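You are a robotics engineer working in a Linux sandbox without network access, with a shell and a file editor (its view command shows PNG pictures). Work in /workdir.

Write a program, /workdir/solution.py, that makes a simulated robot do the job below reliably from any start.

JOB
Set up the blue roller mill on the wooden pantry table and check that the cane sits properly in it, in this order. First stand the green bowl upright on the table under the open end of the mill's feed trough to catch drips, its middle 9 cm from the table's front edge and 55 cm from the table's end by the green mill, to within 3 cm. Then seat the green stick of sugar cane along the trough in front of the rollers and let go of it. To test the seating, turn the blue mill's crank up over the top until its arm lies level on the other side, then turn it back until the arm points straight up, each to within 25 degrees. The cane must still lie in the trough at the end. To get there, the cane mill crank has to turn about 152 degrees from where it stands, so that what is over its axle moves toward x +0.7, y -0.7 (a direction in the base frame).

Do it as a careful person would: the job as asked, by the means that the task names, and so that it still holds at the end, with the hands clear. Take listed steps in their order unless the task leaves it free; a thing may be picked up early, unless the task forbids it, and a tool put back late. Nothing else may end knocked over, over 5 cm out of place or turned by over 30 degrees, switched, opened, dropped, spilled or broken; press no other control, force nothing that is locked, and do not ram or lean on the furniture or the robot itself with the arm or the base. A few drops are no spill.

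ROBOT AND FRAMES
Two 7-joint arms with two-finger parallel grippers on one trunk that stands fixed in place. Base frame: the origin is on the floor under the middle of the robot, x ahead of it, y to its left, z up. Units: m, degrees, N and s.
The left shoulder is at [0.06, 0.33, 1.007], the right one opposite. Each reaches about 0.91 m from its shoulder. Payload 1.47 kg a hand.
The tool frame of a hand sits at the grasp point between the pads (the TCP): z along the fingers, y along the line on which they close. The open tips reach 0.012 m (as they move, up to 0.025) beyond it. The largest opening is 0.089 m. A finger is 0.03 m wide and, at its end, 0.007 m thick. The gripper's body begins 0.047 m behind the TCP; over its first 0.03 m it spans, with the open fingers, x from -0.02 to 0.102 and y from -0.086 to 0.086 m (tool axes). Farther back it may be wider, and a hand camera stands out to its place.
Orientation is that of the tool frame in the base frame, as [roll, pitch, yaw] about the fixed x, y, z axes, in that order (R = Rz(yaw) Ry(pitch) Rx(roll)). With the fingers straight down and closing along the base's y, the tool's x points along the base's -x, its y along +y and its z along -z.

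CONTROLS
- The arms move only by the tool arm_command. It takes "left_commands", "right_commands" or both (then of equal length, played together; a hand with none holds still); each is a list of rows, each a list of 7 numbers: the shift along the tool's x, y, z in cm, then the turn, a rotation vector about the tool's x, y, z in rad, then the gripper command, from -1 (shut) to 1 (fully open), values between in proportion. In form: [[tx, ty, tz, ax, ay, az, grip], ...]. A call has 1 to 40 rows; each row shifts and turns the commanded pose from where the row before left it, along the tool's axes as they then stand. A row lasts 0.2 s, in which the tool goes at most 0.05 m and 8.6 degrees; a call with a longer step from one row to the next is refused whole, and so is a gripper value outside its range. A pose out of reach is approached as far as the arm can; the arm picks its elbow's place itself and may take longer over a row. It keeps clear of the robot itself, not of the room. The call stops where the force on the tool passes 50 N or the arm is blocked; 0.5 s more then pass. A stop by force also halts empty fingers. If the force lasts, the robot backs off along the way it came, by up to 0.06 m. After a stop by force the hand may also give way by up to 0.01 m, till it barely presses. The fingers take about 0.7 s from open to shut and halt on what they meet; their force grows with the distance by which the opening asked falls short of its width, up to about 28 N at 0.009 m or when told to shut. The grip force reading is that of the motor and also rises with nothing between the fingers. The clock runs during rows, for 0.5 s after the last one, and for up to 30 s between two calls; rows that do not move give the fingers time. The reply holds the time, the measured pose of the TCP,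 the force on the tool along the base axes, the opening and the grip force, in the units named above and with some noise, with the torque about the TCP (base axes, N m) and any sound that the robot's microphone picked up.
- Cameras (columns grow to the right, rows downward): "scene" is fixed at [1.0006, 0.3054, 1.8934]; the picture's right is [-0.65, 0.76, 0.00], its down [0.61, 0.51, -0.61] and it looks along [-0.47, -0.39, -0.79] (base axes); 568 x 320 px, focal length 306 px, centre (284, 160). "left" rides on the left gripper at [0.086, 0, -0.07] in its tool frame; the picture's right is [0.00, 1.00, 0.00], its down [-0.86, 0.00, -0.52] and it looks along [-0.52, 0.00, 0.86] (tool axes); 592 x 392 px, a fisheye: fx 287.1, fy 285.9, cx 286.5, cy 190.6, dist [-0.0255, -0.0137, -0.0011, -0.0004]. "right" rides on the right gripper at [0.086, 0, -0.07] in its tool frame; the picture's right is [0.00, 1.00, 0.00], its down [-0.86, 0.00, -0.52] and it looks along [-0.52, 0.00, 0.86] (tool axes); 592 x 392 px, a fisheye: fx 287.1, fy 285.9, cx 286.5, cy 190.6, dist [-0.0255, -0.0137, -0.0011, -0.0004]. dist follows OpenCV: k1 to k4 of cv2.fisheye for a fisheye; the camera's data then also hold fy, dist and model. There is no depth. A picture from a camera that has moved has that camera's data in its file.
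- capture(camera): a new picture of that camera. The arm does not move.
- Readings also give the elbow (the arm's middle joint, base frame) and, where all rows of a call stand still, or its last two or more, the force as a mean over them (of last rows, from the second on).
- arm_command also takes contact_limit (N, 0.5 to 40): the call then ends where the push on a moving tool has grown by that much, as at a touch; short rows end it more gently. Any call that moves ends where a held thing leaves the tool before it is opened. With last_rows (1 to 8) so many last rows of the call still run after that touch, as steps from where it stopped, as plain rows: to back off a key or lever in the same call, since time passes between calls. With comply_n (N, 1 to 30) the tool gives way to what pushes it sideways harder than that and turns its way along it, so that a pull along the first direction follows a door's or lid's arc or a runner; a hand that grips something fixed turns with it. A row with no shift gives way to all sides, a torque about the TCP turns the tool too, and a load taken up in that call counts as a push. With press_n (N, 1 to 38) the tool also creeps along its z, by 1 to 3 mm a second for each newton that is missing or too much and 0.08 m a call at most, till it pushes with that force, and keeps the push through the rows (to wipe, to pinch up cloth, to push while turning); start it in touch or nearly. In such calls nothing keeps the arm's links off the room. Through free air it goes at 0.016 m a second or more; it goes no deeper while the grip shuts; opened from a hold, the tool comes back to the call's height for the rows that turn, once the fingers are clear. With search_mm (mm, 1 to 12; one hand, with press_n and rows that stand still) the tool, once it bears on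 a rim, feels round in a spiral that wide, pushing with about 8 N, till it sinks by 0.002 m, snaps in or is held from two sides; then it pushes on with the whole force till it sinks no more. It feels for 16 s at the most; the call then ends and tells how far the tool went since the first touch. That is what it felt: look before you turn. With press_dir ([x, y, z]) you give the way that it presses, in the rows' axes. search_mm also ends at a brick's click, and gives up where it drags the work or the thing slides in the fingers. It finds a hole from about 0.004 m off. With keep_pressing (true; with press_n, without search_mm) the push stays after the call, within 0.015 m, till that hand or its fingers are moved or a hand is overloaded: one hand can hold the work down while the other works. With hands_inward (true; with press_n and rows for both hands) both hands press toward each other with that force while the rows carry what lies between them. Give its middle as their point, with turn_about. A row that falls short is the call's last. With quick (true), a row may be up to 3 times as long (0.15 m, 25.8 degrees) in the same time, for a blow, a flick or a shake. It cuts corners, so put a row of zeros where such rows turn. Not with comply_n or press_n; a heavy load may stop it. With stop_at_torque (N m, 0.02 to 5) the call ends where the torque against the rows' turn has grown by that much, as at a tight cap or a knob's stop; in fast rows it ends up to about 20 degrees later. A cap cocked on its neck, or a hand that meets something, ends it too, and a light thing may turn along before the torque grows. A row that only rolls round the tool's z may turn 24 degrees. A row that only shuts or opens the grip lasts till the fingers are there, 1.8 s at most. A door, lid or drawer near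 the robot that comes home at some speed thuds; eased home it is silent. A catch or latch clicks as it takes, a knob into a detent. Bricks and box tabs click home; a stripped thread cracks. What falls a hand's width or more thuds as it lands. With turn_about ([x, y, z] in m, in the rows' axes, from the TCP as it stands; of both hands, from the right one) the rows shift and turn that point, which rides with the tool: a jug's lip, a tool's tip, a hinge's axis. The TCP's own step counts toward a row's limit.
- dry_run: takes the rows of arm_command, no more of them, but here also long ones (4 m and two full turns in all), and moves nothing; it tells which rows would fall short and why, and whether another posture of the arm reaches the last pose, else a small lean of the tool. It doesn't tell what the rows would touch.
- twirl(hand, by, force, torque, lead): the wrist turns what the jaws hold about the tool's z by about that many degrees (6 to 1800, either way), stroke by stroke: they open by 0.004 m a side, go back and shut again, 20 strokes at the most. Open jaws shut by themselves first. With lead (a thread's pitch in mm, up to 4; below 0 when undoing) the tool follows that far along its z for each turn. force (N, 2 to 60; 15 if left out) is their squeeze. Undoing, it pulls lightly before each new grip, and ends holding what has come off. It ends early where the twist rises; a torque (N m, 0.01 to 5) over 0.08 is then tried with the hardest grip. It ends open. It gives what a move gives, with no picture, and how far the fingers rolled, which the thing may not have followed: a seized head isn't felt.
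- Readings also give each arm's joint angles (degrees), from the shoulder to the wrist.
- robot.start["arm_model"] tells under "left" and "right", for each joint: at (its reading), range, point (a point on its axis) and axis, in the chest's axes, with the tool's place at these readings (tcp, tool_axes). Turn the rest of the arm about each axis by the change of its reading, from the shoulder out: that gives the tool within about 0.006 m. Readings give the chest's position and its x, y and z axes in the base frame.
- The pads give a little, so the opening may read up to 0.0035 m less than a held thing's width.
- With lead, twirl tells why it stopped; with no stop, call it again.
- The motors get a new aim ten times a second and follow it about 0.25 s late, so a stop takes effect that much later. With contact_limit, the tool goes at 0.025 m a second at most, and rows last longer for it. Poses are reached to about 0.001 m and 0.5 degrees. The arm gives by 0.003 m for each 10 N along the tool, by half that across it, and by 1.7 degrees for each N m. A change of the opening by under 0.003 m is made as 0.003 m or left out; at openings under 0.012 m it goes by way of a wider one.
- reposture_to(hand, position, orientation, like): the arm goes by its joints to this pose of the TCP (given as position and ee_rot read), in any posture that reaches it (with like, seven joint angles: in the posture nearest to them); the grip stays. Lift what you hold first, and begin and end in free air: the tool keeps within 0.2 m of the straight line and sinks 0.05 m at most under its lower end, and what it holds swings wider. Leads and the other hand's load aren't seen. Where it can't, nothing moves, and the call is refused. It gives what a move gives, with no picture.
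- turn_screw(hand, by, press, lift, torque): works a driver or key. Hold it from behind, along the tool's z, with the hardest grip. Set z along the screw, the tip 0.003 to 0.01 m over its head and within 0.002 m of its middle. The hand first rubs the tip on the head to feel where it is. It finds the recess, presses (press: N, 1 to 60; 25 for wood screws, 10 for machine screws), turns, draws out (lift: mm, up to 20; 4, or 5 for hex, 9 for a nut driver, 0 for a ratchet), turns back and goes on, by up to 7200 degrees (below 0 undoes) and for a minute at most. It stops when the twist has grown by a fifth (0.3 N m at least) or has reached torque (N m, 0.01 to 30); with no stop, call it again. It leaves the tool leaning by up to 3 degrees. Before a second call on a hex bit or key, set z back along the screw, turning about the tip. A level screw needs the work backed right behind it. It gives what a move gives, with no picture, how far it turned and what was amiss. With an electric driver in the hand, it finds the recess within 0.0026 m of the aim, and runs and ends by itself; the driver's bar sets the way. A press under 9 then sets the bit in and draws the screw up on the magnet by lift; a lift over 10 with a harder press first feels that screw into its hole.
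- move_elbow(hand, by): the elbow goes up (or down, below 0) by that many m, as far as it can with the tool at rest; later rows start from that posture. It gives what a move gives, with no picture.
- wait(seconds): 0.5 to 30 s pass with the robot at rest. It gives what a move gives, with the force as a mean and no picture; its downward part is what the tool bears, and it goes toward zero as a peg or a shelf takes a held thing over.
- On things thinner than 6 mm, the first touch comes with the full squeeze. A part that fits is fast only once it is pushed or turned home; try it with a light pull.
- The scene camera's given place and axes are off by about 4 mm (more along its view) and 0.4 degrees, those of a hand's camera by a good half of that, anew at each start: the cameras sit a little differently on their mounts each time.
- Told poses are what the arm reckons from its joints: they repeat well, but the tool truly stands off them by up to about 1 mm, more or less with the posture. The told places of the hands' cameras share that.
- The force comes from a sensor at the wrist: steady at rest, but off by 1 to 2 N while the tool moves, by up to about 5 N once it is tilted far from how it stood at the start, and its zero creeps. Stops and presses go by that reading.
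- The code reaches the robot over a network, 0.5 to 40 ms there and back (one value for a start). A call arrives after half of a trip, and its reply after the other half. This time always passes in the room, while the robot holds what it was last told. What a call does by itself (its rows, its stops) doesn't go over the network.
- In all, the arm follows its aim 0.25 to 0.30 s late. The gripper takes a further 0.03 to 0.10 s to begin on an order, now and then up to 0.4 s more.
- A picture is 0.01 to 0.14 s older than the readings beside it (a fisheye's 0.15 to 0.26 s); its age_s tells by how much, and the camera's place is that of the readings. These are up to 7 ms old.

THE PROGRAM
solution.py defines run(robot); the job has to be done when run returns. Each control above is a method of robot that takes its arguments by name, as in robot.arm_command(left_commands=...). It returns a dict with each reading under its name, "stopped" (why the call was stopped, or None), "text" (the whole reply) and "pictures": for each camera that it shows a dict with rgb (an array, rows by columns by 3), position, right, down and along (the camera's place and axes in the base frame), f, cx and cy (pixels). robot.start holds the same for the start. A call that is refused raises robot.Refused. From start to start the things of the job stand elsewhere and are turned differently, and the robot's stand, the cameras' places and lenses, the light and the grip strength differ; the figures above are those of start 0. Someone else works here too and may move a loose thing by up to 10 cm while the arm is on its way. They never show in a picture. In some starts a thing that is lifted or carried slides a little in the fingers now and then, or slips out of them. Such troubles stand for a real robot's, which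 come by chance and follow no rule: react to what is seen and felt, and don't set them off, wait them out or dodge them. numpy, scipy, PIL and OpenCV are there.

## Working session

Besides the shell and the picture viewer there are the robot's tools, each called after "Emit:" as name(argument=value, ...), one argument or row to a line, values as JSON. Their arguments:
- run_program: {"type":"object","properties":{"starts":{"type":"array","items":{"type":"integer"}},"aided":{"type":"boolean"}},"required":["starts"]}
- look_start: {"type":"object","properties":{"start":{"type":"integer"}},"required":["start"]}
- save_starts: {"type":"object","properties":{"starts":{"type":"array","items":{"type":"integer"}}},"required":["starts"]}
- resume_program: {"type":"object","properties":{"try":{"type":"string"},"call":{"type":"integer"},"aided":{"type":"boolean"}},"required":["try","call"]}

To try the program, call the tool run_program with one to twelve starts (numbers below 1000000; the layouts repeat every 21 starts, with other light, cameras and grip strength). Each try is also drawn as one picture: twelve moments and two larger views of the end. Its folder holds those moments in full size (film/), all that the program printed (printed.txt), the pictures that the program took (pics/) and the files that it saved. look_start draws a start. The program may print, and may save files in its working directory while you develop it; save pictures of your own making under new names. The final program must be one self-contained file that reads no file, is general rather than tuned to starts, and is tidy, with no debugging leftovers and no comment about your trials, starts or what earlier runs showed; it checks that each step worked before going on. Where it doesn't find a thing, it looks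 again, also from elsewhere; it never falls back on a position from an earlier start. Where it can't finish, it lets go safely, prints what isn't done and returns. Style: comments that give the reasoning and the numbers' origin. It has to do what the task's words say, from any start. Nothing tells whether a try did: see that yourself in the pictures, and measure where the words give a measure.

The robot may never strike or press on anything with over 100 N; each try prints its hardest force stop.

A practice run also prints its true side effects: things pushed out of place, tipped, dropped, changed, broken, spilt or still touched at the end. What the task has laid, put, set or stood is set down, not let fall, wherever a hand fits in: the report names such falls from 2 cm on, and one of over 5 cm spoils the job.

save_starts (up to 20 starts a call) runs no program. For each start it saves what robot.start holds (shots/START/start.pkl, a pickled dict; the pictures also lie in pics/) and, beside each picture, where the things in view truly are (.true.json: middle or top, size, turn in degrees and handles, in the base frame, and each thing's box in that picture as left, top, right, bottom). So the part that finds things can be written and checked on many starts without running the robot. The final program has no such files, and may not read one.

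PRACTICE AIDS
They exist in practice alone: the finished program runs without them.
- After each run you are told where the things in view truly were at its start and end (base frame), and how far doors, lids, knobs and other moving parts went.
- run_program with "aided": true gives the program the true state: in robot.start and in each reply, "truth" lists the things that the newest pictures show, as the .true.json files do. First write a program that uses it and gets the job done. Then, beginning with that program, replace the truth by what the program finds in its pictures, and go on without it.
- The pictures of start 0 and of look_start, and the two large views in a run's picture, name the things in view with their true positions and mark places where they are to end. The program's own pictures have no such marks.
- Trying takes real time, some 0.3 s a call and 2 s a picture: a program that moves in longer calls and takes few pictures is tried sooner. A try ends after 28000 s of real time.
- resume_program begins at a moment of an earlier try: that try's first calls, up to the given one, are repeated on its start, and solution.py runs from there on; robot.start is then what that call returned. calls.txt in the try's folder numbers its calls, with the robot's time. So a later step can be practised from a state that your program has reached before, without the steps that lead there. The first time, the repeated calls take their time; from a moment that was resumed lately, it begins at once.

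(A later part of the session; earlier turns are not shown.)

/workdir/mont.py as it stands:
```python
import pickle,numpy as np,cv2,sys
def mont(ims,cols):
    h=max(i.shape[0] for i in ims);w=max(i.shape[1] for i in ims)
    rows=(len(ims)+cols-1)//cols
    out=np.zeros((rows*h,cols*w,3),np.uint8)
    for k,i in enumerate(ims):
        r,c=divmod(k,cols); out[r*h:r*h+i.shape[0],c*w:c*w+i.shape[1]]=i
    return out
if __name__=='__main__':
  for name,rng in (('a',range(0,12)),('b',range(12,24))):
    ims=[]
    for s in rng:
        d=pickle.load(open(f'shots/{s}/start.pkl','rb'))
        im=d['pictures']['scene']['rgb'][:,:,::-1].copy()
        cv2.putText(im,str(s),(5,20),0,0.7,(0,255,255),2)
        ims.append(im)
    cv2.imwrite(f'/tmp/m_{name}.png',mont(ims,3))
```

View /tmp/m_a.png

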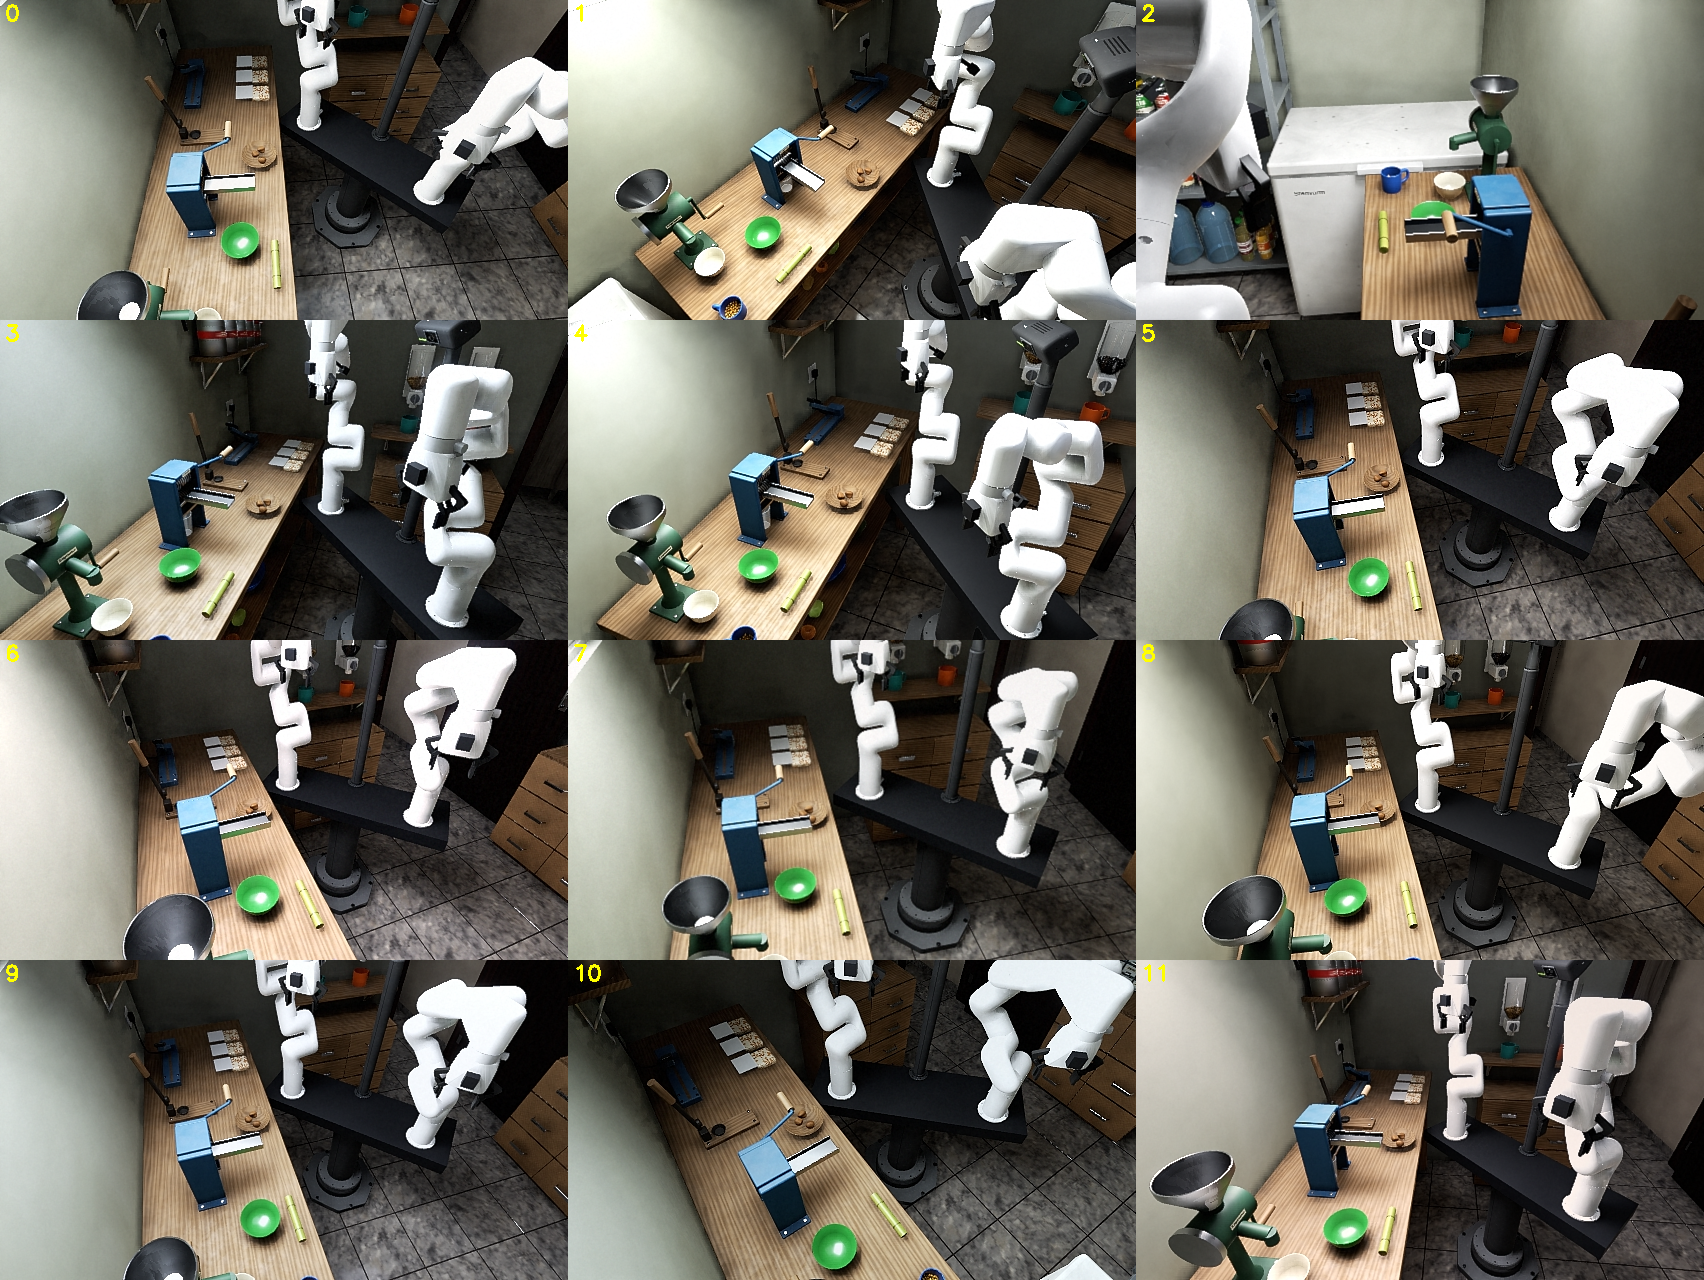

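View /tmp/m_b.png

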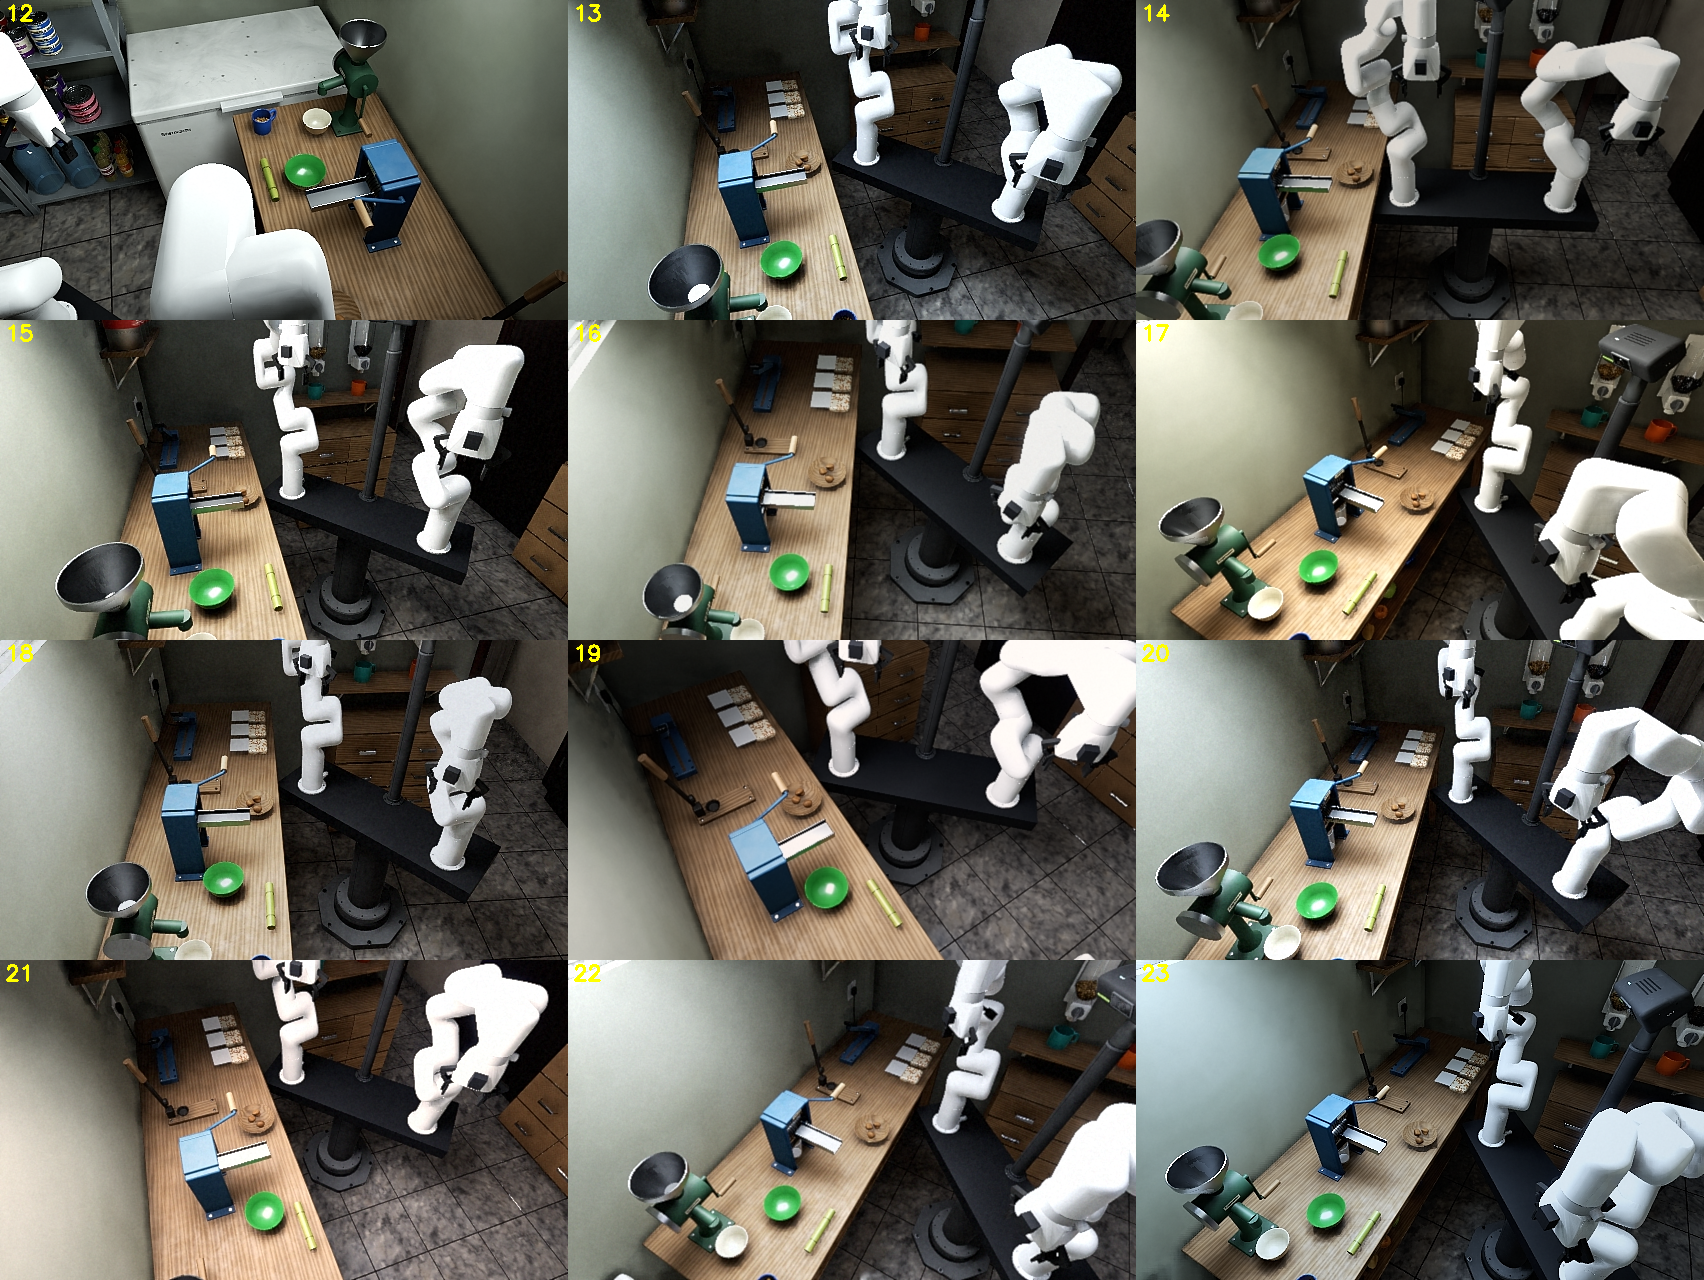

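```bash
cd /workdir; cat > tf.py <<'E'
import json,pickle,numpy as np
def truth(s):
    th={}
    for c in ['scene','left','right']:
        for t in json.load(open(f'shots/{s}/pics/000_{c}.true.json'))['things']: th.setdefault(t['name'],t)
    return th
def frame(th):
    t=th['pantry table']; a=np.radians(t['yaw'])
    v=np.array([np.cos(a),np.sin(a),0]); u=np.array([-np.sin(a),np.cos(a),0])
    o=np.array(th['cane mill trough']['top']); o[2]=0
    return o,u,v
if __name__=='__main__':
  for s in range(21):
    th=truth(s); o,u,v=frame(th)
    f=lambda p:np.round([(np.array(p)-o)@u,(np.array(p)-o)@v],3)
    b=np.array(th['bowl']['centre']); c=np.array(th['piece of sugar cane']['centre'])
    R=np.array([.06,-.33,1.007]);L=np.array([.06,.33,1.007])
    print(s,'Rsh',f(R),'Lsh',f(L),'bowl',f(b),'cane',f(c),'dist bowl R %.2f L %.2f cane R %.2f L %.2f'%tuple(np.linalg.norm((p-q)[:2]) for p in (b,c) for q in (R,L)))
  th=truth(0);o,u,v=frame(th)
  f=lambda p:np.round([(np.array(p)-o)@u,(np.array(p)-o)@v,p[2]],4)
  print(f(th['pantry table']['top']),f(th['cane mill crank']['pivot']),f(th['cane mill crank']['handles'][0]),f([.619,-.124,.84]),f([.704,-.209,1.027]))
E
python3 tf.py
python3 - <<'E'
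import pickle,cv2,numpy as np
from mont import mont
ims=[]
for s,box in ((2,(240,150,420,320)),(12,(280,120,440,270)),(4,(140,110,290,250)),(7,(130,110,280,260))):
    d=pickle.load(open(f'/workdir/shots/{s}/start.pkl','rb'))
    im=d['pictures']['scene']['rgb'][box[1]:box[3],box[0]:box[2],::-1]
    ims.append(cv2.resize(im,None,fx=4,fy=4,interpolation=cv2.INTER_CUBIC))
cv2.imwrite('/tmp/z.png',mont(ims,2))
E
```

```text
0 Rsh [-0.542 -0.355] Lsh [-0.075 -0.822] bowl [ 0.141 -0.02 ] cane [ 0.219 -0.137] dist bowl R 0.76 L 0.83 cane R 0.79 L 0.75
1 Rsh [-0.542 -0.355] Lsh [-0.075 -0.822] bowl [0.212 0.02 ] cane [ 0.219 -0.137] dist bowl R 0.84 L 0.89 cane R 0.79 L 0.75
2 Rsh [-0.491 -0.355] Lsh [-0.024 -0.822] bowl [0.231 0.008] cane [ 0.221 -0.137] dist bowl R 0.81 L 0.87 cane R 0.74 L 0.73
3 Rsh [-0.491 -0.355] Lsh [-0.024 -0.822] bowl [0.18  0.019] cane [ 0.221 -0.137] dist bowl R 0.77 L 0.87 cane R 0.74 L 0.73
4 Rsh [-0.491 -0.355] Lsh [-0.024 -0.822] bowl [0.202 0.011] cane [ 0.221 -0.137] dist bowl R 0.78 L 0.86 cane R 0.74 L 0.73
5 Rsh [-0.441 -0.355] Lsh [ 0.025 -0.822] bowl [0.179 0.001] cane [ 0.22  -0.138] dist bowl R 0.71 L 0.84 cane R 0.70 L 0.71
6 Rsh [-0.541 -0.356] Lsh [-0.074 -0.822] bowl [0.16  0.004] cane [ 0.22  -0.138] dist bowl R 0.79 L 0.86 cane R 0.79 L 0.75
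7 Rsh [-0.491 -0.405] Lsh [-0.025 -0.872] bowl [ 0.112 -0.012] cane [ 0.22  -0.138] dist bowl R 0.72 L 0.87 cane R 0.76 L 0.77
8 Rsh [-0.391 -0.356] Lsh [ 0.076 -0.822] bowl [0.176 0.052] cane [ 0.22  -0.138] dist bowl R 0.70 L 0.88 cane R 0.65 L 0.70
9 Rsh [-0.491 -0.355] Lsh [-0.024 -0.822] bowl [ 0.204 -0.023] cane [ 0.221 -0.137] dist bowl R 0.77 L 0.83 cane R 0.74 L 0.73
10 Rsh [-0.391 -0.356] Lsh [ 0.076 -0.822] bowl [0.218 0.06 ] cane [ 0.22  -0.138] dist bowl R 0.74 L 0.89 cane R 0.65 L 0.70
11 Rsh [-0.491 -0.355] Lsh [-0.024 -0.822] bowl [ 0.248 -0.019] cane [ 0.221 -0.137] dist bowl R 0.81 L 0.85 cane R 0.74 L 0.73
12 Rsh [-0.491 -0.355] Lsh [-0.024 -0.822] bowl [ 0.197 -0.026] cane [ 0.221 -0.137] dist bowl R 0.76 L 0.83 cane R 0.74 L 0.73
13 Rsh [-0.342 -0.405] Lsh [ 0.125 -0.872] bowl [0.204 0.039] cane [ 0.219 -0.137] dist bowl R 0.70 L 0.91 cane R 0.62 L 0.74
14 Rsh [-0.24  -0.301] Lsh [-0.24  -0.961] bowl [0.173 0.063] cane [ 0.22  -0.138] dist bowl R 0.55 L 1.10 cane R 0.49 L 0.94
15 Rsh [-0.391 -0.356] Lsh [ 0.076 -0.822] bowl [0.212 0.041] cane [ 0.22  -0.138] dist bowl R 0.72 L 0.87 cane R 0.65 L 0.70
16 Rsh [-0.491 -0.355] Lsh [-0.024 -0.822] bowl [ 0.188 -0.014] cane [ 0.221 -0.137] dist bowl R 0.76 L 0.83 cane R 0.74 L 0.73
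17 Rsh [-0.491 -0.355] Lsh [-0.024 -0.822] bowl [0.223 0.028] cane [ 0.221 -0.137] dist bowl R 0.81 L 0.89 cane R 0.74 L 0.73
18 Rsh [-0.491 -0.355] Lsh [-0.024 -0.822] bowl [0.134 0.008] cane [ 0.221 -0.137] dist bowl R 0.72 L 0.85 cane R 0.74 L 0.73
19 Rsh [-0.391 -0.356] Lsh [ 0.076 -0.822] bowl [ 0.1   -0.008] cane [ 0.22  -0.138] dist bowl R 0.60 L 0.81 cane R 0.65 L 0.70
20 Rsh [-0.542 -0.355] Lsh [-0.075 -0.822] bowl [0.252 0.043] cane [ 0.219 -0.137] dist bowl R 0.89 L 0.92 cane R 0.79 L 0.75
[-0.2807  0.0856  0.84  ] [-0.0771  0.1252  1.074 ] [-0.1344 -0.0071  1.144 ] [-7.000e-04 -1.054e-01  8.400e-01] [-7.000e-04  1.480e-02  1.027e+00]
```

View /tmp/z.png

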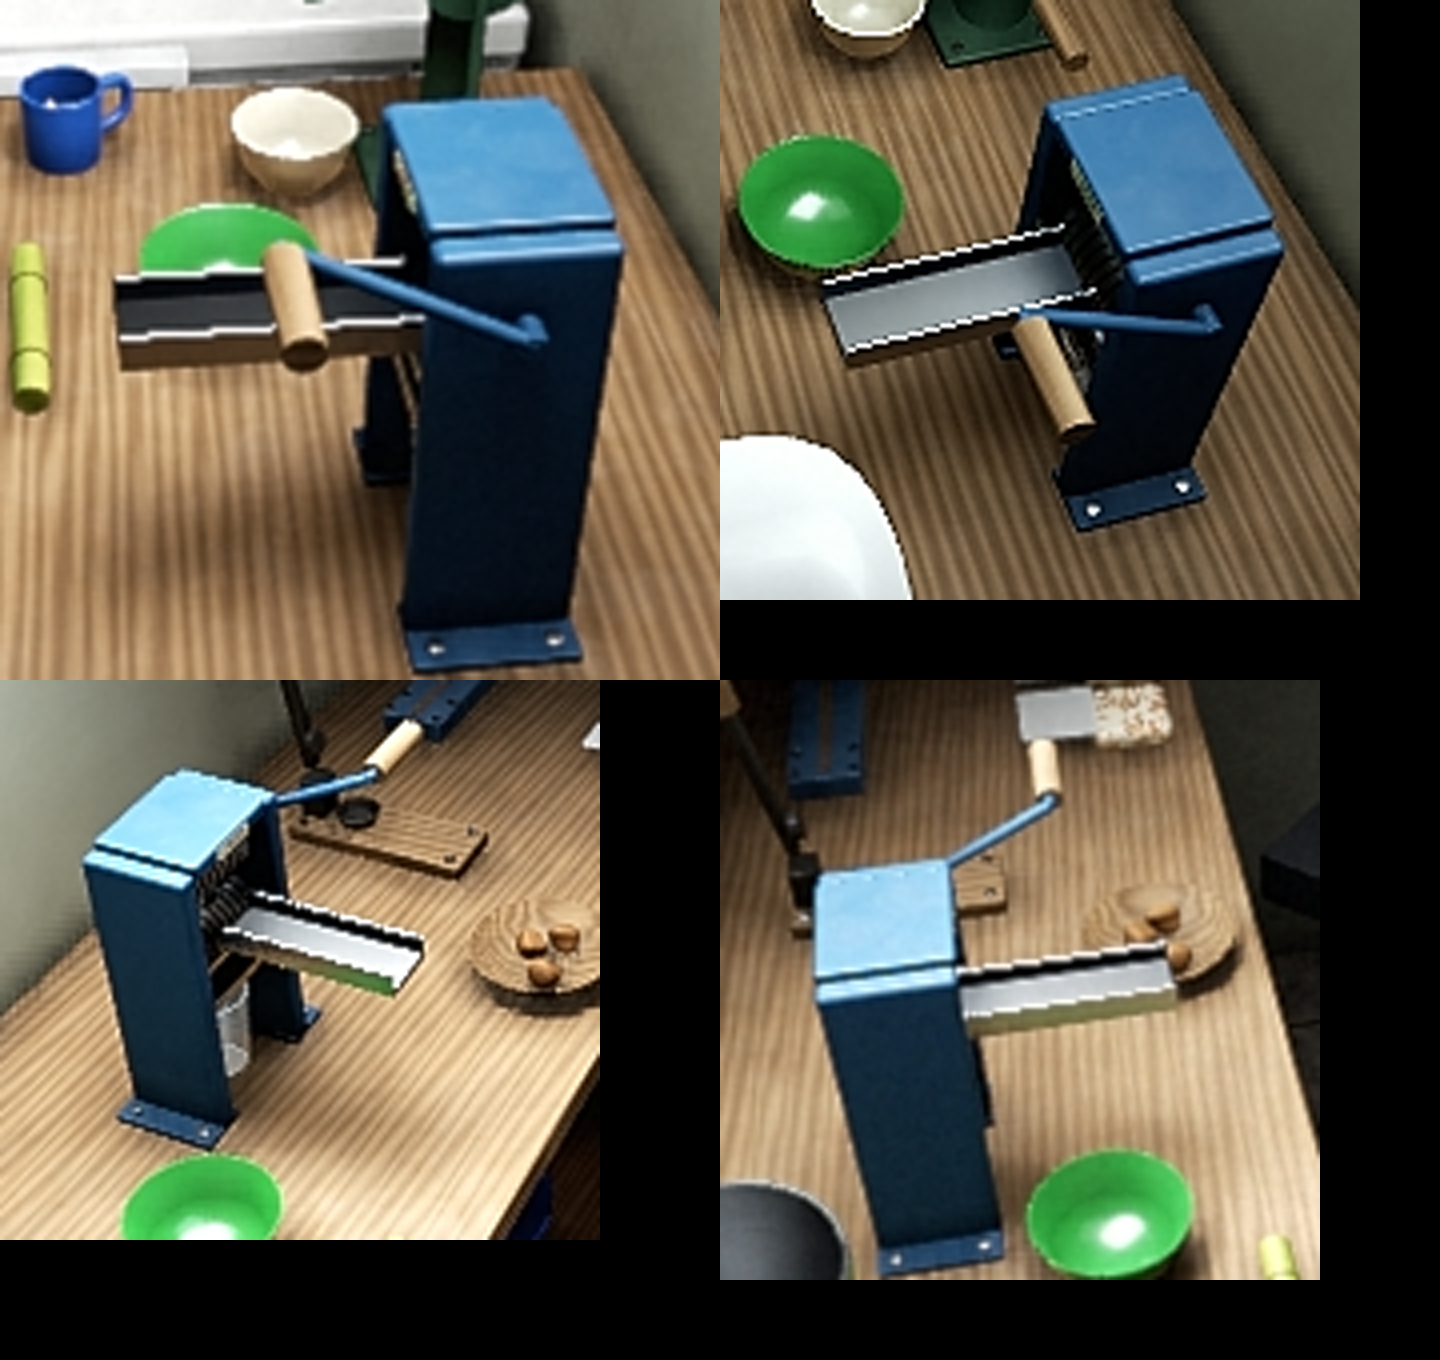

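```bash
mkdir -p /workdir/dev; cd /workdir; cat > dev/kin.py <<'E'
import numpy as np
from scipy.spatial.transform import Rotation as Rot
def unit(v):
    v=np.asarray(v,float); return v/np.linalg.norm(v)
def rodr(a,t):
    K=np.array([[0,-a[2],a[1]],[a[2],0,-a[0]],[-a[1],a[0],0]])
    return np.eye(3)+np.sin(t)*K+(1-np.cos(t))*K@K
class Chain:
    def __init__(s,start,hand):
        m=start['arm_model'][hand]
        o=np.array(start['chest position']); A=np.array(start['chest axes']).T
        s.at=np.radians(m['at']); s.lim=np.radians(m['range'])
        s.pt=np.array(m['point'])@A.T+o; s.ax=np.array([unit(A@a) for a in m['axis']])
        s.tcp=A@m['tcp']+o; s.R=Rot.from_matrix(A@np.array(m['tool_axes']).T).as_matrix()
    def fk(s,q):
        R=np.eye(3);t=np.zeros(3);P=[];A=[]
        for i in range(7):
            P.append(R@s.pt[i]+t);A.append(R@s.ax[i])
            Q=rodr(s.ax[i],q[i]-s.at[i])
            t=t+R@(s.pt[i]-Q@s.pt[i]);R=R@Q
        return R@s.tcp+t,R@s.R,np.array(P),np.array(A)
    def ik(s,p,R,q,it=60):
        q=q.copy()
        for k in range(it):
            pp,RR,P,A=s.fk(q)
            e=np.r_[p-pp,0.25*Rot.from_matrix(R@RR.T).as_rotvec()]
            if np.linalg.norm(e)<2e-4: return q,True
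            J=np.vstack([np.cross(A,pp-P).T,0.25*A.T])
            d=J.T@np.linalg.solve(J@J.T+1e-4*np.eye(6),e)
            d*=min(1,0.3/np.abs(d).max())
            q=np.clip(q+d,s.lim[:,0]+.03,s.lim[:,1]-.03)
        return q,False
E
python3 - <<'E'
import sys;sys.path.insert(0,'/workdir/dev')
import pickle,numpy as np
from kin import *
np.set_printoptions(precision=4,suppress=True)
d=pickle.load(open('/workdir/shots/0/start.pkl','rb'))
for h in('left','right'):
    c=Chain(d,h)
    p,R,P,A=c.fk(np.zeros(7));print(h,p,R,P,A,sep='\n')
    print(np.linalg.norm(np.diff(np.vstack([P,p]),axis=0),axis=1))
for s in range(21):
    d=pickle.load(open(f'/workdir/shots/{s}/start.pkl','rb'))
    print(s,d['left_joint angles'],d['right_joint angles'],d['right_ee_rot'],d['left_ee_rot'])
E
```

```text
left
[-0.0412  0.33    1.8891]
[[-1.      0.0004 -0.0001]
 [-0.0004 -1.     -0.    ]
 [-0.0001 -0.      1.    ]]
[[ 0.0599  0.3301  1.0069]
 [ 0.0599  0.3301  1.0069]
 [ 0.0599  0.3302  1.2999]
 [ 0.1124  0.3302  1.2999]
 [ 0.0348  0.3301  1.6423]
 [ 0.0348  0.3301  1.6423]
 [-0.0412  0.33    1.7393]]
[[ 0.      0.     -1.    ]
 [-0.0004  1.      0.    ]
 [-0.      0.0001 -1.    ]
 [-0.0004  1.      0.    ]
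 [-0.      0.     -1.    ]
 [-0.0004  1.      0.    ]
 [ 0.0001  0.     -1.    ]]
[0.     0.293  0.0524 0.3511 0.     0.1232 0.1498]
right
[-0.0408 -0.33    1.8892]
[[-1.      0.0004 -0.0001]
 [-0.0004 -1.     -0.    ]
 [-0.0001 -0.      1.    ]]
[[ 0.0601 -0.3299  1.0069]
 [ 0.0601 -0.3299  1.0069]
 [ 0.0601 -0.3299  1.2999]
 [ 0.1126 -0.3298  1.2999]
 [ 0.0351 -0.3298  1.6424]
 [ 0.0351 -0.3298  1.6424]
 [-0.0408 -0.3299  1.7394]]
[[ 0.      0.      1.    ]
 [-0.0004  1.      0.    ]
 [-0.      0.      1.    ]
 [-0.0005  1.      0.    ]
 [-0.0001  0.      1.    ]
 [-0.0005  1.      0.    ]
 [-0.0001 -0.      1.    ]]
[0.     0.293  0.0525 0.3511 0.     0.1232 0.1498]
0 [56.7, -39.0, -27.2, 99.3, -18.5, 115.1, -153.4] [63.2, -27.0, -13.1, 73.3, -8.1, 132.8, -134.0] [180.0, 0.0, -179.9] [-180.0, 0.1, 179.9]
1 [54.7, -38.3, -26.6, 99.4, -17.8, 114.7, -154.5] [60.4, -23.6, -12.8, 71.4, -6.8, 131.5, -136.0] [-180.0, 0.0, -179.9] [-180.0, 0.0, -180.0]
2 [-78.6, -26.5, 51.8, 84.1, 22.0, 111.4, 158.6] [53.8, -26.1, -9.3, 73.3, -5.5, 132.4, -138.3] [180.0, 0.0, -180.0] [179.9, 0.0, -179.9]
3 [-60.7, -40.4, 28.6, 99.2, 20.2, 116.0, 151.0] [54.1, -23.1, -9.9, 71.4, -5.2, 131.3, -138.5] [-180.0, 0.0, -180.0] [180.0, 0.1, 180.0]
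4 [-50.3, -37.1, 25.0, 99.6, 16.2, 113.9, 156.9] [55.8, -23.9, -10.0, 63.2, -6.3, 140.3, -138.0] [-180.0, -0.1, 179.8] [180.0, 0.0, -180.0]
5 [-64.2, -41.6, 29.6, 98.9, 21.6, 117.0, 148.9] [56.1, -32.6, -8.5, 76.4, -6.5, 135.8, -135.8] [180.0, 0.0, -179.9] [-180.0, 0.0, -180.0]
6 [-78.6, -26.5, 51.8, 84.1, 22.0, 111.6, 158.6] [53.7, -26.6, -9.2, 73.6, -5.6, 132.6, -138.3] [-180.0, 0.0, 180.0] [179.9, -0.1, -180.0]
7 [-60.0, -40.0, 28.4, 99.1, 19.8, 115.9, 151.5] [55.7, -31.7, -8.7, 76.0, -6.4, 135.2, -136.3] [180.0, 0.0, 180.0] [179.9, 0.0, -179.9]
8 [74.0, -45.4, -31.7, 98.2, -25.5, 119.9, -142.6] [52.1, -34.5, -6.6, 77.3, -5.5, 136.8, -137.3] [180.0, 0.1, -180.0] [-179.9, 0.0, -179.8]
9 [-65.7, -42.1, 29.8, 98.8, 22.2, 117.5, 148.1] [56.0, -25.3, -10.4, 72.8, -6.0, 132.1, -137.5] [-179.9, 0.0, 180.0] [-179.9, 0.0, -179.9]
10 [-64.2, -41.6, 29.7, 98.9, 21.6, 116.9, 148.8] [55.9, -31.4, -8.8, 75.9, -6.4, 135.0, -136.2] [180.0, 0.0, -179.9] [179.9, 0.1, 179.8]
11 [-78.7, -26.5, 51.8, 84.0, 22.1, 111.5, 158.5] [53.5, -28.7, -8.7, 74.7, -5.7, 133.5, -138.0] [179.9, 0.0, 179.9] [179.9, 0.1, 180.0]
12 [-46.0, -36.0, 23.3, 99.8, 14.7, 113.2, 159.2] [56.2, -26.7, -9.5, 66.9, -6.5, 139.3, -137.2] [180.0, 0.0, -180.0] [-180.0, 0.0, 180.0]
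13 [-78.6, -26.4, 51.8, 83.9, 22.1, 111.5, 158.5] [53.5, -29.5, -8.5, 75.1, -5.8, 134.0, -137.9] [180.0, 0.0, 179.9] [179.9, 0.1, 179.9]
14 [-69.3, -43.5, 30.7, 98.7, 23.7, 118.4, 145.7] [54.2, -30.2, -8.6, 75.4, -6.0, 134.3, -137.4] [180.0, 0.0, -180.0] [-179.9, 0.0, 179.9]
15 [-60.7, -40.4, 28.5, 99.2, 20.2, 116.0, 151.0] [54.7, -35.4, -7.0, 77.5, -6.0, 137.6, -135.5] [-180.0, 0.0, 180.0] [-180.0, 0.1, 180.0]
16 [-46.0, -35.9, 23.4, 99.7, 14.7, 113.2, 159.1] [56.0, -26.2, -10.4, 73.3, -6.1, 132.4, -137.2] [180.0, 0.0, 179.8] [-179.9, 0.0, 179.9]
17 [94.4, -54.8, -32.4, 96.1, -34.0, 128.6, -128.4] [53.7, -27.5, -9.1, 74.2, -5.5, 132.9, -138.2] [179.9, -0.1, -179.9] [180.0, 0.0, -179.9]
18 [-60.0, -40.1, 28.4, 99.0, 19.8, 116.0, 151.5] [53.2, -25.6, -9.1, 73.1, -5.3, 132.1, -138.7] [180.0, 0.0, 180.0] [179.9, 0.0, -179.9]
19 [-64.3, -41.5, 29.6, 98.9, 21.6, 117.0, 148.9] [57.1, -28.6, -10.1, 74.6, -6.8, 133.6, -136.3] [-179.8, 0.0, 179.9] [-180.0, 0.0, -180.0]
20 [56.4, -38.9, -27.2, 99.3, -18.5, 115.1, -153.5] [63.2, -27.1, -13.1, 73.3, -8.1, 132.7, -134.2] [179.9, 0.2, -179.8] [180.0, 0.0, 180.0]
```

```bash
cd /workdir; cat > dev/base.py <<'E'
import pickle, time
def pose(r,h):
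    return np.array(r[h+'_position']),Rot.from_euler('xyz',r[h+'_ee_rot'],degrees=True).as_matrix()
def rows_to(p0,R0,p1,R1,g,step=0.04,turn=8.0):
    rv=Rot.from_matrix(R0.T@R1).as_rotvec()
    n=int(max(1,np.ceil(np.linalg.norm(p1-p0)/step),np.ceil(np.degrees(np.linalg.norm(rv))/turn)))
    rows=[];R=R0
    for k in range(n):
        rows.append([*(100*R.T@(p1-p0)/n),*(rv/n),g]); R=R@Rot.from_rotvec(rv/n).as_matrix()
    return [[float(x) for x in r] for r in rows]
def zx(z,x):
    z=unit(z);x=unit(np.array(x,float)-np.dot(x,z)*z);return np.c_[x,np.cross(z,x),z]
CAMP=np.array([0.086,0,-0.07]);CAMZ=unit([-0.5175,0,0.8557]);CAMR=np.c_[[0,1,0],np.cross(CAMZ,[0,1,0]),CAMZ]
def look_pose(c,t,down):
    z=unit(t-c);y=unit(down-np.dot(down,z)*z);Rc=np.c_[np.cross(y,z),y,z]
    R=Rc@CAMR.T
    return c-R@CAMP,R
def millframe(start):
    th={t['name']:t for t in start['truth']}
    a=np.radians(th['cane mill trough']['yaw']);o=np.array(th['cane mill trough']['top']);o[2]=0
    return o,rodr([0,0,1],a),th
E
cat > dev/ex1.py <<'E'
def run(robot):
    st=robot.start
    print(type(st['truth']), st['truth'])
    o,M,th=millframe(st)
    W=lambda *p:o+M@np.array(p,float)
    last=st;shots=[]
    views=[('right',(-0.2,-0.1,1.40),(0,0,1.03),(1,0,0)),
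           ('right',(-0.08,-0.1,1.36),(0,0,1.03),(1,0,0)),
           ('right',(-0.22,0.0,1.25),(0.03,0,1.03),(1,0,0)),
           ('right',(-0.27,0.0,1.15),(0.05,0,1.03),(1,0,0)),
           ('right',(-0.25,-0.15,1.2),(0.05,-0.05,1.05),(1,0,0)),
           ('right',(-0.2,-0.25,1.3),(0.05,-0.1,1.1),(1,0,0)),
           ('right',(0.0,-0.3,1.4),(0.08,-0.1,1.1),(0,1,0)),
           ('right',(-0.3,-0.3,1.4),(0.25,-0.3,1.3),(0,0,1)),
           ('right',(-0.3,-0.35,1.4),(0.0,-0.35,0.9),(1,0,0)),
           ('left',(-0.3,0.1,1.3),(0,0.2,0.85),(-1,0,0)),
           ('left',(-0.15,0.18,1.15),(-0.06,0.2,0.85),(-1,0,0)),
           ('left',(-0.25,0.15,1.02),(-0.02,0.15,0.87),(-1,0,0)),
           ('left',(-0.3,0.25,1.25),(0.0,0.45,0.9),(-1,0,0)),
           ('left',(-0.2,0.2,1.2),(0.05,0.0,1.03),(-1,0,0)),
           ]
    for h,c,t,dn in views:
        ch=Chain(st,h)
        p,R=look_pose(W(*c),W(*t),M@np.array(dn,float))
        q0=np.radians(last[h+'_joint angles'])
        best=None
        rng=np.random.default_rng(0)
        for k in range(30):
            seed=q0 if k==0 else np.clip(q0+rng.normal(0,.4,7)*[1,1,1,1,1,1,6],ch.lim[:,0],ch.lim[:,1])
            q,ok=ch.ik(p,R,seed)
            if ok:
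                cost=np.sum(((q-q0)*[1,1,1,1,1,1,.3])**2)-5*ch.fk(q)[2][3][2]
                if best is None or cost<best[0]: best=(cost,q)
        if best is None: print('no ik',c);continue
        t0=time.time()
        try: last=robot.reposture_to(hand=h,position=p.tolist(),orientation=Rot.from_matrix(R).as_euler('xyz',degrees=True).tolist(),like=np.degrees(best[1]).tolist())
        except robot.Refused as e: print('refused',c,e);continue
        print(h,c,np.degrees(best[1]).round(1),last[h+'_joint angles'],last['stopped'],last['clock'],np.round(pose(last,h)[0]-p,4))
        r=robot.capture(camera=h); shots.append(r)
        if len(shots)==1: print(last['text']);print(r['text'],r.keys())
    pickle.dump(shots,open('shots.pkl','wb'))
E
cat dev/kin.py dev/base.py dev/ex1.py > solution.py
```

```text
(no output)
```

Emit:
run_program(
  starts=[0],
  aided=true,
)

```text
start 0: the program ran to its end; ended at 28 s after 20 calls; force stops 0; side effects: none; picture: runs/003_start0/film.png
truly, at the start (base frame, m): bowl middle [0.78, -0.084, 0.868], turned 138.0 degrees; pantry table top [0.556, -0.457, 0.84], turned -45.0 degrees; piece of sugar cane middle [0.752, 0.054, 0.853], turned -135.0 degrees; cane mill trough top [0.694, -0.198, 1.027], turned -45.0 degrees; cane mill crank middle [0.627, -0.299, 1.128], turned to 118.0 degrees (shut 0.0, open 360.0)
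truly, at the end (base frame, m): bowl middle [0.78, -0.084, 0.868], turned 138.0 degrees; pantry table top [0.556, -0.457, 0.84], turned -45.0 degrees; piece of sugar cane middle [0.752, 0.054, 0.853], turned -135.0 degrees; cane mill trough top [0.694, -0.198, 1.027], turned -45.0 degrees; cane mill crank middle [0.627, -0.299, 1.128], turned to 118.0 degrees (shut 0.0, open 360.0); upper cane roller middle [0.782, -0.287, 1.074], turned to -118.0 degrees (shut 0.0, open 360.0); lower cane roller middle [0.782, -0.287, 1.006], turned to 118.0 degrees (shut 0.0, open 360.0); bar glass middle [0.782, -0.287, 0.887], turned -45.0 degrees; corn mill crank middle [1.04, -0.135, 0.971], turned to 0.0 degrees (shut 0.0, open 360.0); beaker with dried maize middle [0.956, 0.189, 0.875], turned -15.0 degrees; walnut middle [0.461, -0.28, 0.856], turned -48.0 degrees; bowl middle [1.033, 0.028, 0.868], turned -45.0 degrees
truly, parts that move: cane mill crank turns from 0 (shut) to 360 (open) degrees: 118 at the start, 118 to 118 on the way, 118 at the end; upper cane roller turns from 0 (shut) to 360 (open) degrees: -118 at the start, -118 to -118 on the way, -118 at the end; lower cane roller turns from 0 (shut) to 360 (open) degrees: 118 at the start, 118 to 118 on the way, 118 at the end; nut cracker lever turns from -100 (shut) to 0 (open) degrees: -100 at the start, -100 to -100 on the way, -100 at the end; corn mill crank turns from 0 (shut) to 360 (open) degrees: 0 at the start, 0 to 0 on the way, 0 at the end
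pivot': [0.728, -0.341, 1.074], 'now': 118.0, 'shut_open': [0.0, 360.0]}]
no ik (-0.2, -0.1, 1.4)
no ik (-0.08, -0.1, 1.36)
no ik (-0.22, 0.0, 1.25)
right (-0.27, 0.0, 1.15) [ 55.9  14.5 -19.6  79.2 -33.4  82.6 -94.8] [51.3, 14.6, -14.0, 78.5, -34.6, 83.6, -94.4] None 4.8 [ 0.0006 -0.0003 -0.0003]
clock: 4.8
left_position: [0.3269, 0.3294, 1.2298]
left_ee_rot: [-180.0, 0.1, 179.9]
left_wrist_force: [-0.4, 0.1, 0.1]
left_moment: [-0.02, -0.07, -0.01]
left_gripper_width: 0.0889
left_finger_force: 0.2
left_joint angles: [56.7, -39.0, -27.2, 99.4, -18.6, 115.1, -153.4]
left_elbow: [-0.0012, 0.467, 1.264]
right_position: [0.5821, -0.0858, 1.148]
right_ee_rot: [-179.6, 38.1, 135.2]
right_wrist_force: [0.0, -0.1, 0.4]
right_moment: [0.04, 0.0, 0.02]
right_gripper_width: 0.0889
right_finger_force: 0.0
right_joint angles: [51.3, 14.6, -14.0, 78.5, -34.6, 83.6, -94.4]
right_elbow: [0.147, -0.2422, 1.2781]
chest position: [0.0, 0.0001, 1.0069]
chest axes: [[1.0, 0.0001, 0.0], [-0.0001, 1.0, 0.0], [0.0, 0.0, 1.0]]
taken dict_keys(['stopped', 'text', 'taken', 'truth', 'pictures'])
right (-0.25, -0.15, 1.2) [ 47.8 -33.7 -18.5 127.2 -37.6  50.5 -82.3] [45.6, -33.5, -16.9, 127.6, -36.7, 49.6, -82.7] None 6.7 [-0.0004 -0.0002 -0.0002]
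right (-0.2, -0.25, 1.3) [  42.5  -40.8  -24.6  115.3  -14.2   63.4 -110.8] [42.2, -40.6, -24.4, 115.3, -14.0, 63.3, -110.8] None 9.0 [ 0.0002 -0.0001 -0.0002]
no ik (0.0, -0.3, 1.4)
right (-0.3, -0.3, 1.4) [  29.3  -23.2   13.9   77.5  -47.8  112.9 -117.1] [29.9, -23.4, 13.6, 77.8, -47.9, 112.8, -117.0] None 11.7 [-0.0006  0.0007 -0.0002]
right (-0.3, -0.35, 1.4) [  27.2  -21.1   -9.9   71.2   -4.4  129.7 -119.8] [28.9, -21.3, -10.7, 71.3, -4.7, 129.5, -119.0] None 14.2 [0.0001 0.0008 0.    ]
left (-0.3, 0.1, 1.3) [ 78.9 -21.7 -50.1 126.7   2.5   4.  -34.7] [78.0, -21.4, -49.3, 126.9, 3.6, 3.8, -35.4] None 17.6 [ 0.0003  0.0003 -0.0003]
left (-0.15, 0.18, 1.15) [ 51.7  25.4 -36.   94.2  63.1  30.4 -69. ] [49.2, 24.7, -32.7, 94.4, 61.5, 29.3, -68.5] None 19.8 [ 0.0003 -0.0004 -0.    ]
left (-0.25, 0.15, 1.02) [  37.5   28.4  -20.8  118.2  150.    61.2 -154.6] [37.2, 28.6, -20.7, 118.1, 149.7, 61.5, -154.3] None 22.5 [ 0.0002  0.0001 -0.0008]
left (-0.3, 0.25, 1.25) [  36.8    6.6  -30.7  104.5   90.8   26.9 -128.7] [36.9, 6.6, -31.0, 104.6, 90.4, 27.2, -128.5] None 25.4 [-0.0001  0.0005 -0.0005]
left (-0.2, 0.2, 1.2) [ 40.   13.  -20.6 102.3 109.7  39.8 -66. ] [38.7, 12.8, -19.0, 102.5, 109.9, 39.4, -66.7] None 28.3 [-0.0001  0.0003  0.0002]
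```

```bash
cd /workdir; ls runs/003_start0 runs/003_start0/pics; cat runs/003_start0/calls.txt | head -5; python3 - <<'E'
import pickle,cv2
from mont import mont
S=pickle.load(open('runs/003_start0/shots.pkl','rb'))
ims=[list(s['pictures'].values())[0]['rgb'][:,:,::-1].copy() for s in S]
for k,i in enumerate(ims): cv2.putText(i,str(k),(5,25),0,.8,(0,255,255),2)
cv2.imwrite('/tmp/z.png',mont(ims,3))
seen={}
for s in S:
    for t in s['truth']: seen[t['name']+str(t.get('centre'))]=t
for t in seen.values(): print(t)
E
```

```text
runs/003_start0:
calls.txt
film
film.png
pics
printed.txt
shots.pkl
solution.py

runs/003_start0/pics:
000_left.json
000_left.png
000_right.json
000_right.png
000_scene.json
000_scene.png
002_right.json
002_right.png
005_right.json
005_right.png
007_right.json
007_right.png
009_right.json
009_right.png
012_right.json
012_right.png
014_left.json
014_left.png
017_left.json
017_left.png
019_left.json
019_left.png
022_left.json
022_left.png
024_left.json
024_left.png
1 4.8 s reposture_to
2 4.8 s capture
3 6.7 s reposture_to
4 6.7 s capture
5 9.0 s reposture_to
{'name': 'bowl', 'centre': [0.78, -0.084, 0.868], 'size': [0.13, 0.124, 0.056], 'yaw': 138.0, 'tilt': 0, 'foot_top_z': [0.84, 0.896]}
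{'name': 'pantry table', 'top': [0.556, -0.457, 0.84], 'size': [0.5, 1.6], 'yaw': -45.0}
{'name': 'piece of sugar cane', 'centre': [0.752, 0.054, 0.853], 'size': [0.16, 0.026, 0.026], 'yaw': -135.0, 'tilt': 11, 'foot_top_z': [0.837, 0.868]}
{'name': 'cane mill trough', 'top': [0.694, -0.198, 1.027], 'size': [0.17, 0.048], 'yaw': -45.0}
{'name': 'cane mill crank', 'centre': [0.627, -0.299, 1.128], 'handles': [[0.594, -0.288, 1.144]], 'moves': 'turns', 'axis': [0.71, 0.71, 0.0], 'pivot': [0.728, -0.341, 1.074], 'now': 118.0, 'shut_open': [0.0, 360.0]}
{'name': 'upper cane roller', 'centre': [0.782, -0.287, 1.074], 'moves': 'turns', 'axis': [0.71, 0.71, 0.0], 'pivot': [0.782, -0.287, 1.074], 'now': -118.0, 'shut_open': [0.0, 360.0]}
{'name': 'lower cane roller', 'centre': [0.782, -0.287, 1.006], 'moves': 'turns', 'axis': [0.71, 0.71, 0.0], 'pivot': [0.782, -0.287, 1.006], 'now': 118.0, 'shut_open': [0.0, 360.0]}
{'name': 'walnut', 'centre': [0.461, -0.28, 0.856], 'size': [0.036, 0.031, 0.03], 'yaw': -48.0, 'tilt': 18, 'foot_top_z': [0.836, 0.877]}
{'name': 'bar glass', 'centre': [0.782, -0.287, 0.887], 'size': [0.067, 0.064, 0.093], 'yaw': -45.0, 'tilt': 0, 'foot_top_z': [0.84, 0.933]}
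{'name': 'wooden nut dish', 'centre': [0.45, -0.308, 0.856], 'size': [0.15, 0.143, 0.032], 'yaw': -45.0, 'tilt': 0, 'foot_top_z': [0.84, 0.872]}
{'name': 'walnut', 'centre': [0.457, -0.325, 0.857], 'size': [0.036, 0.031, 0.03], 'yaw': -56.0, 'tilt': 39, 'foot_top_z': [0.831, 0.884]}
{'name': 'walnut', 'centre': [0.421, -0.323, 0.857], 'size': [0.036, 0.031, 0.03], 'yaw': -44.0, 'tilt': 25, 'foot_top_z': [0.834, 0.88]}
{'name': 'nut cracker lever', 'centre': [0.614, -0.656, 1.083], 'handles': [[0.622, -0.663, 1.138]], 'moves': 'turns', 'axis': [-0.71, -0.71, 0.0], 'pivot': [0.591, -0.633, 0.902], 'now': -100.0, 'shut_open': [-100.0, 0.0]}
{'name': 'beaker with dried maize', 'centre': [0.956, 0.189, 0.875], 'size': [0.105, 0.066, 0.07], 'yaw': -15.0, 'tilt': 0, 'foot_top_z': [0.84, 0.91], 'handles': [[0.999, 0.178, 0.88]]}
{'name': 'bowl', 'centre': [1.033, 0.028, 0.868], 'size': [0.1, 0.095, 0.056], 'yaw': -45.0, 'tilt': 0, 'foot_top_z': [0.84, 0.896]}
{'name': 'corn mill crank', 'centre': [1.04, -0.135, 0.971], 'handles': [[1.029, -0.146, 0.942]], 'moves': 'turns', 'axis': [0.71, 0.71, 0.0], 'pivot': [1.07, -0.105, 1.068], 'now': 0.0, 'shut_open': [0.0, 360.0]}
```

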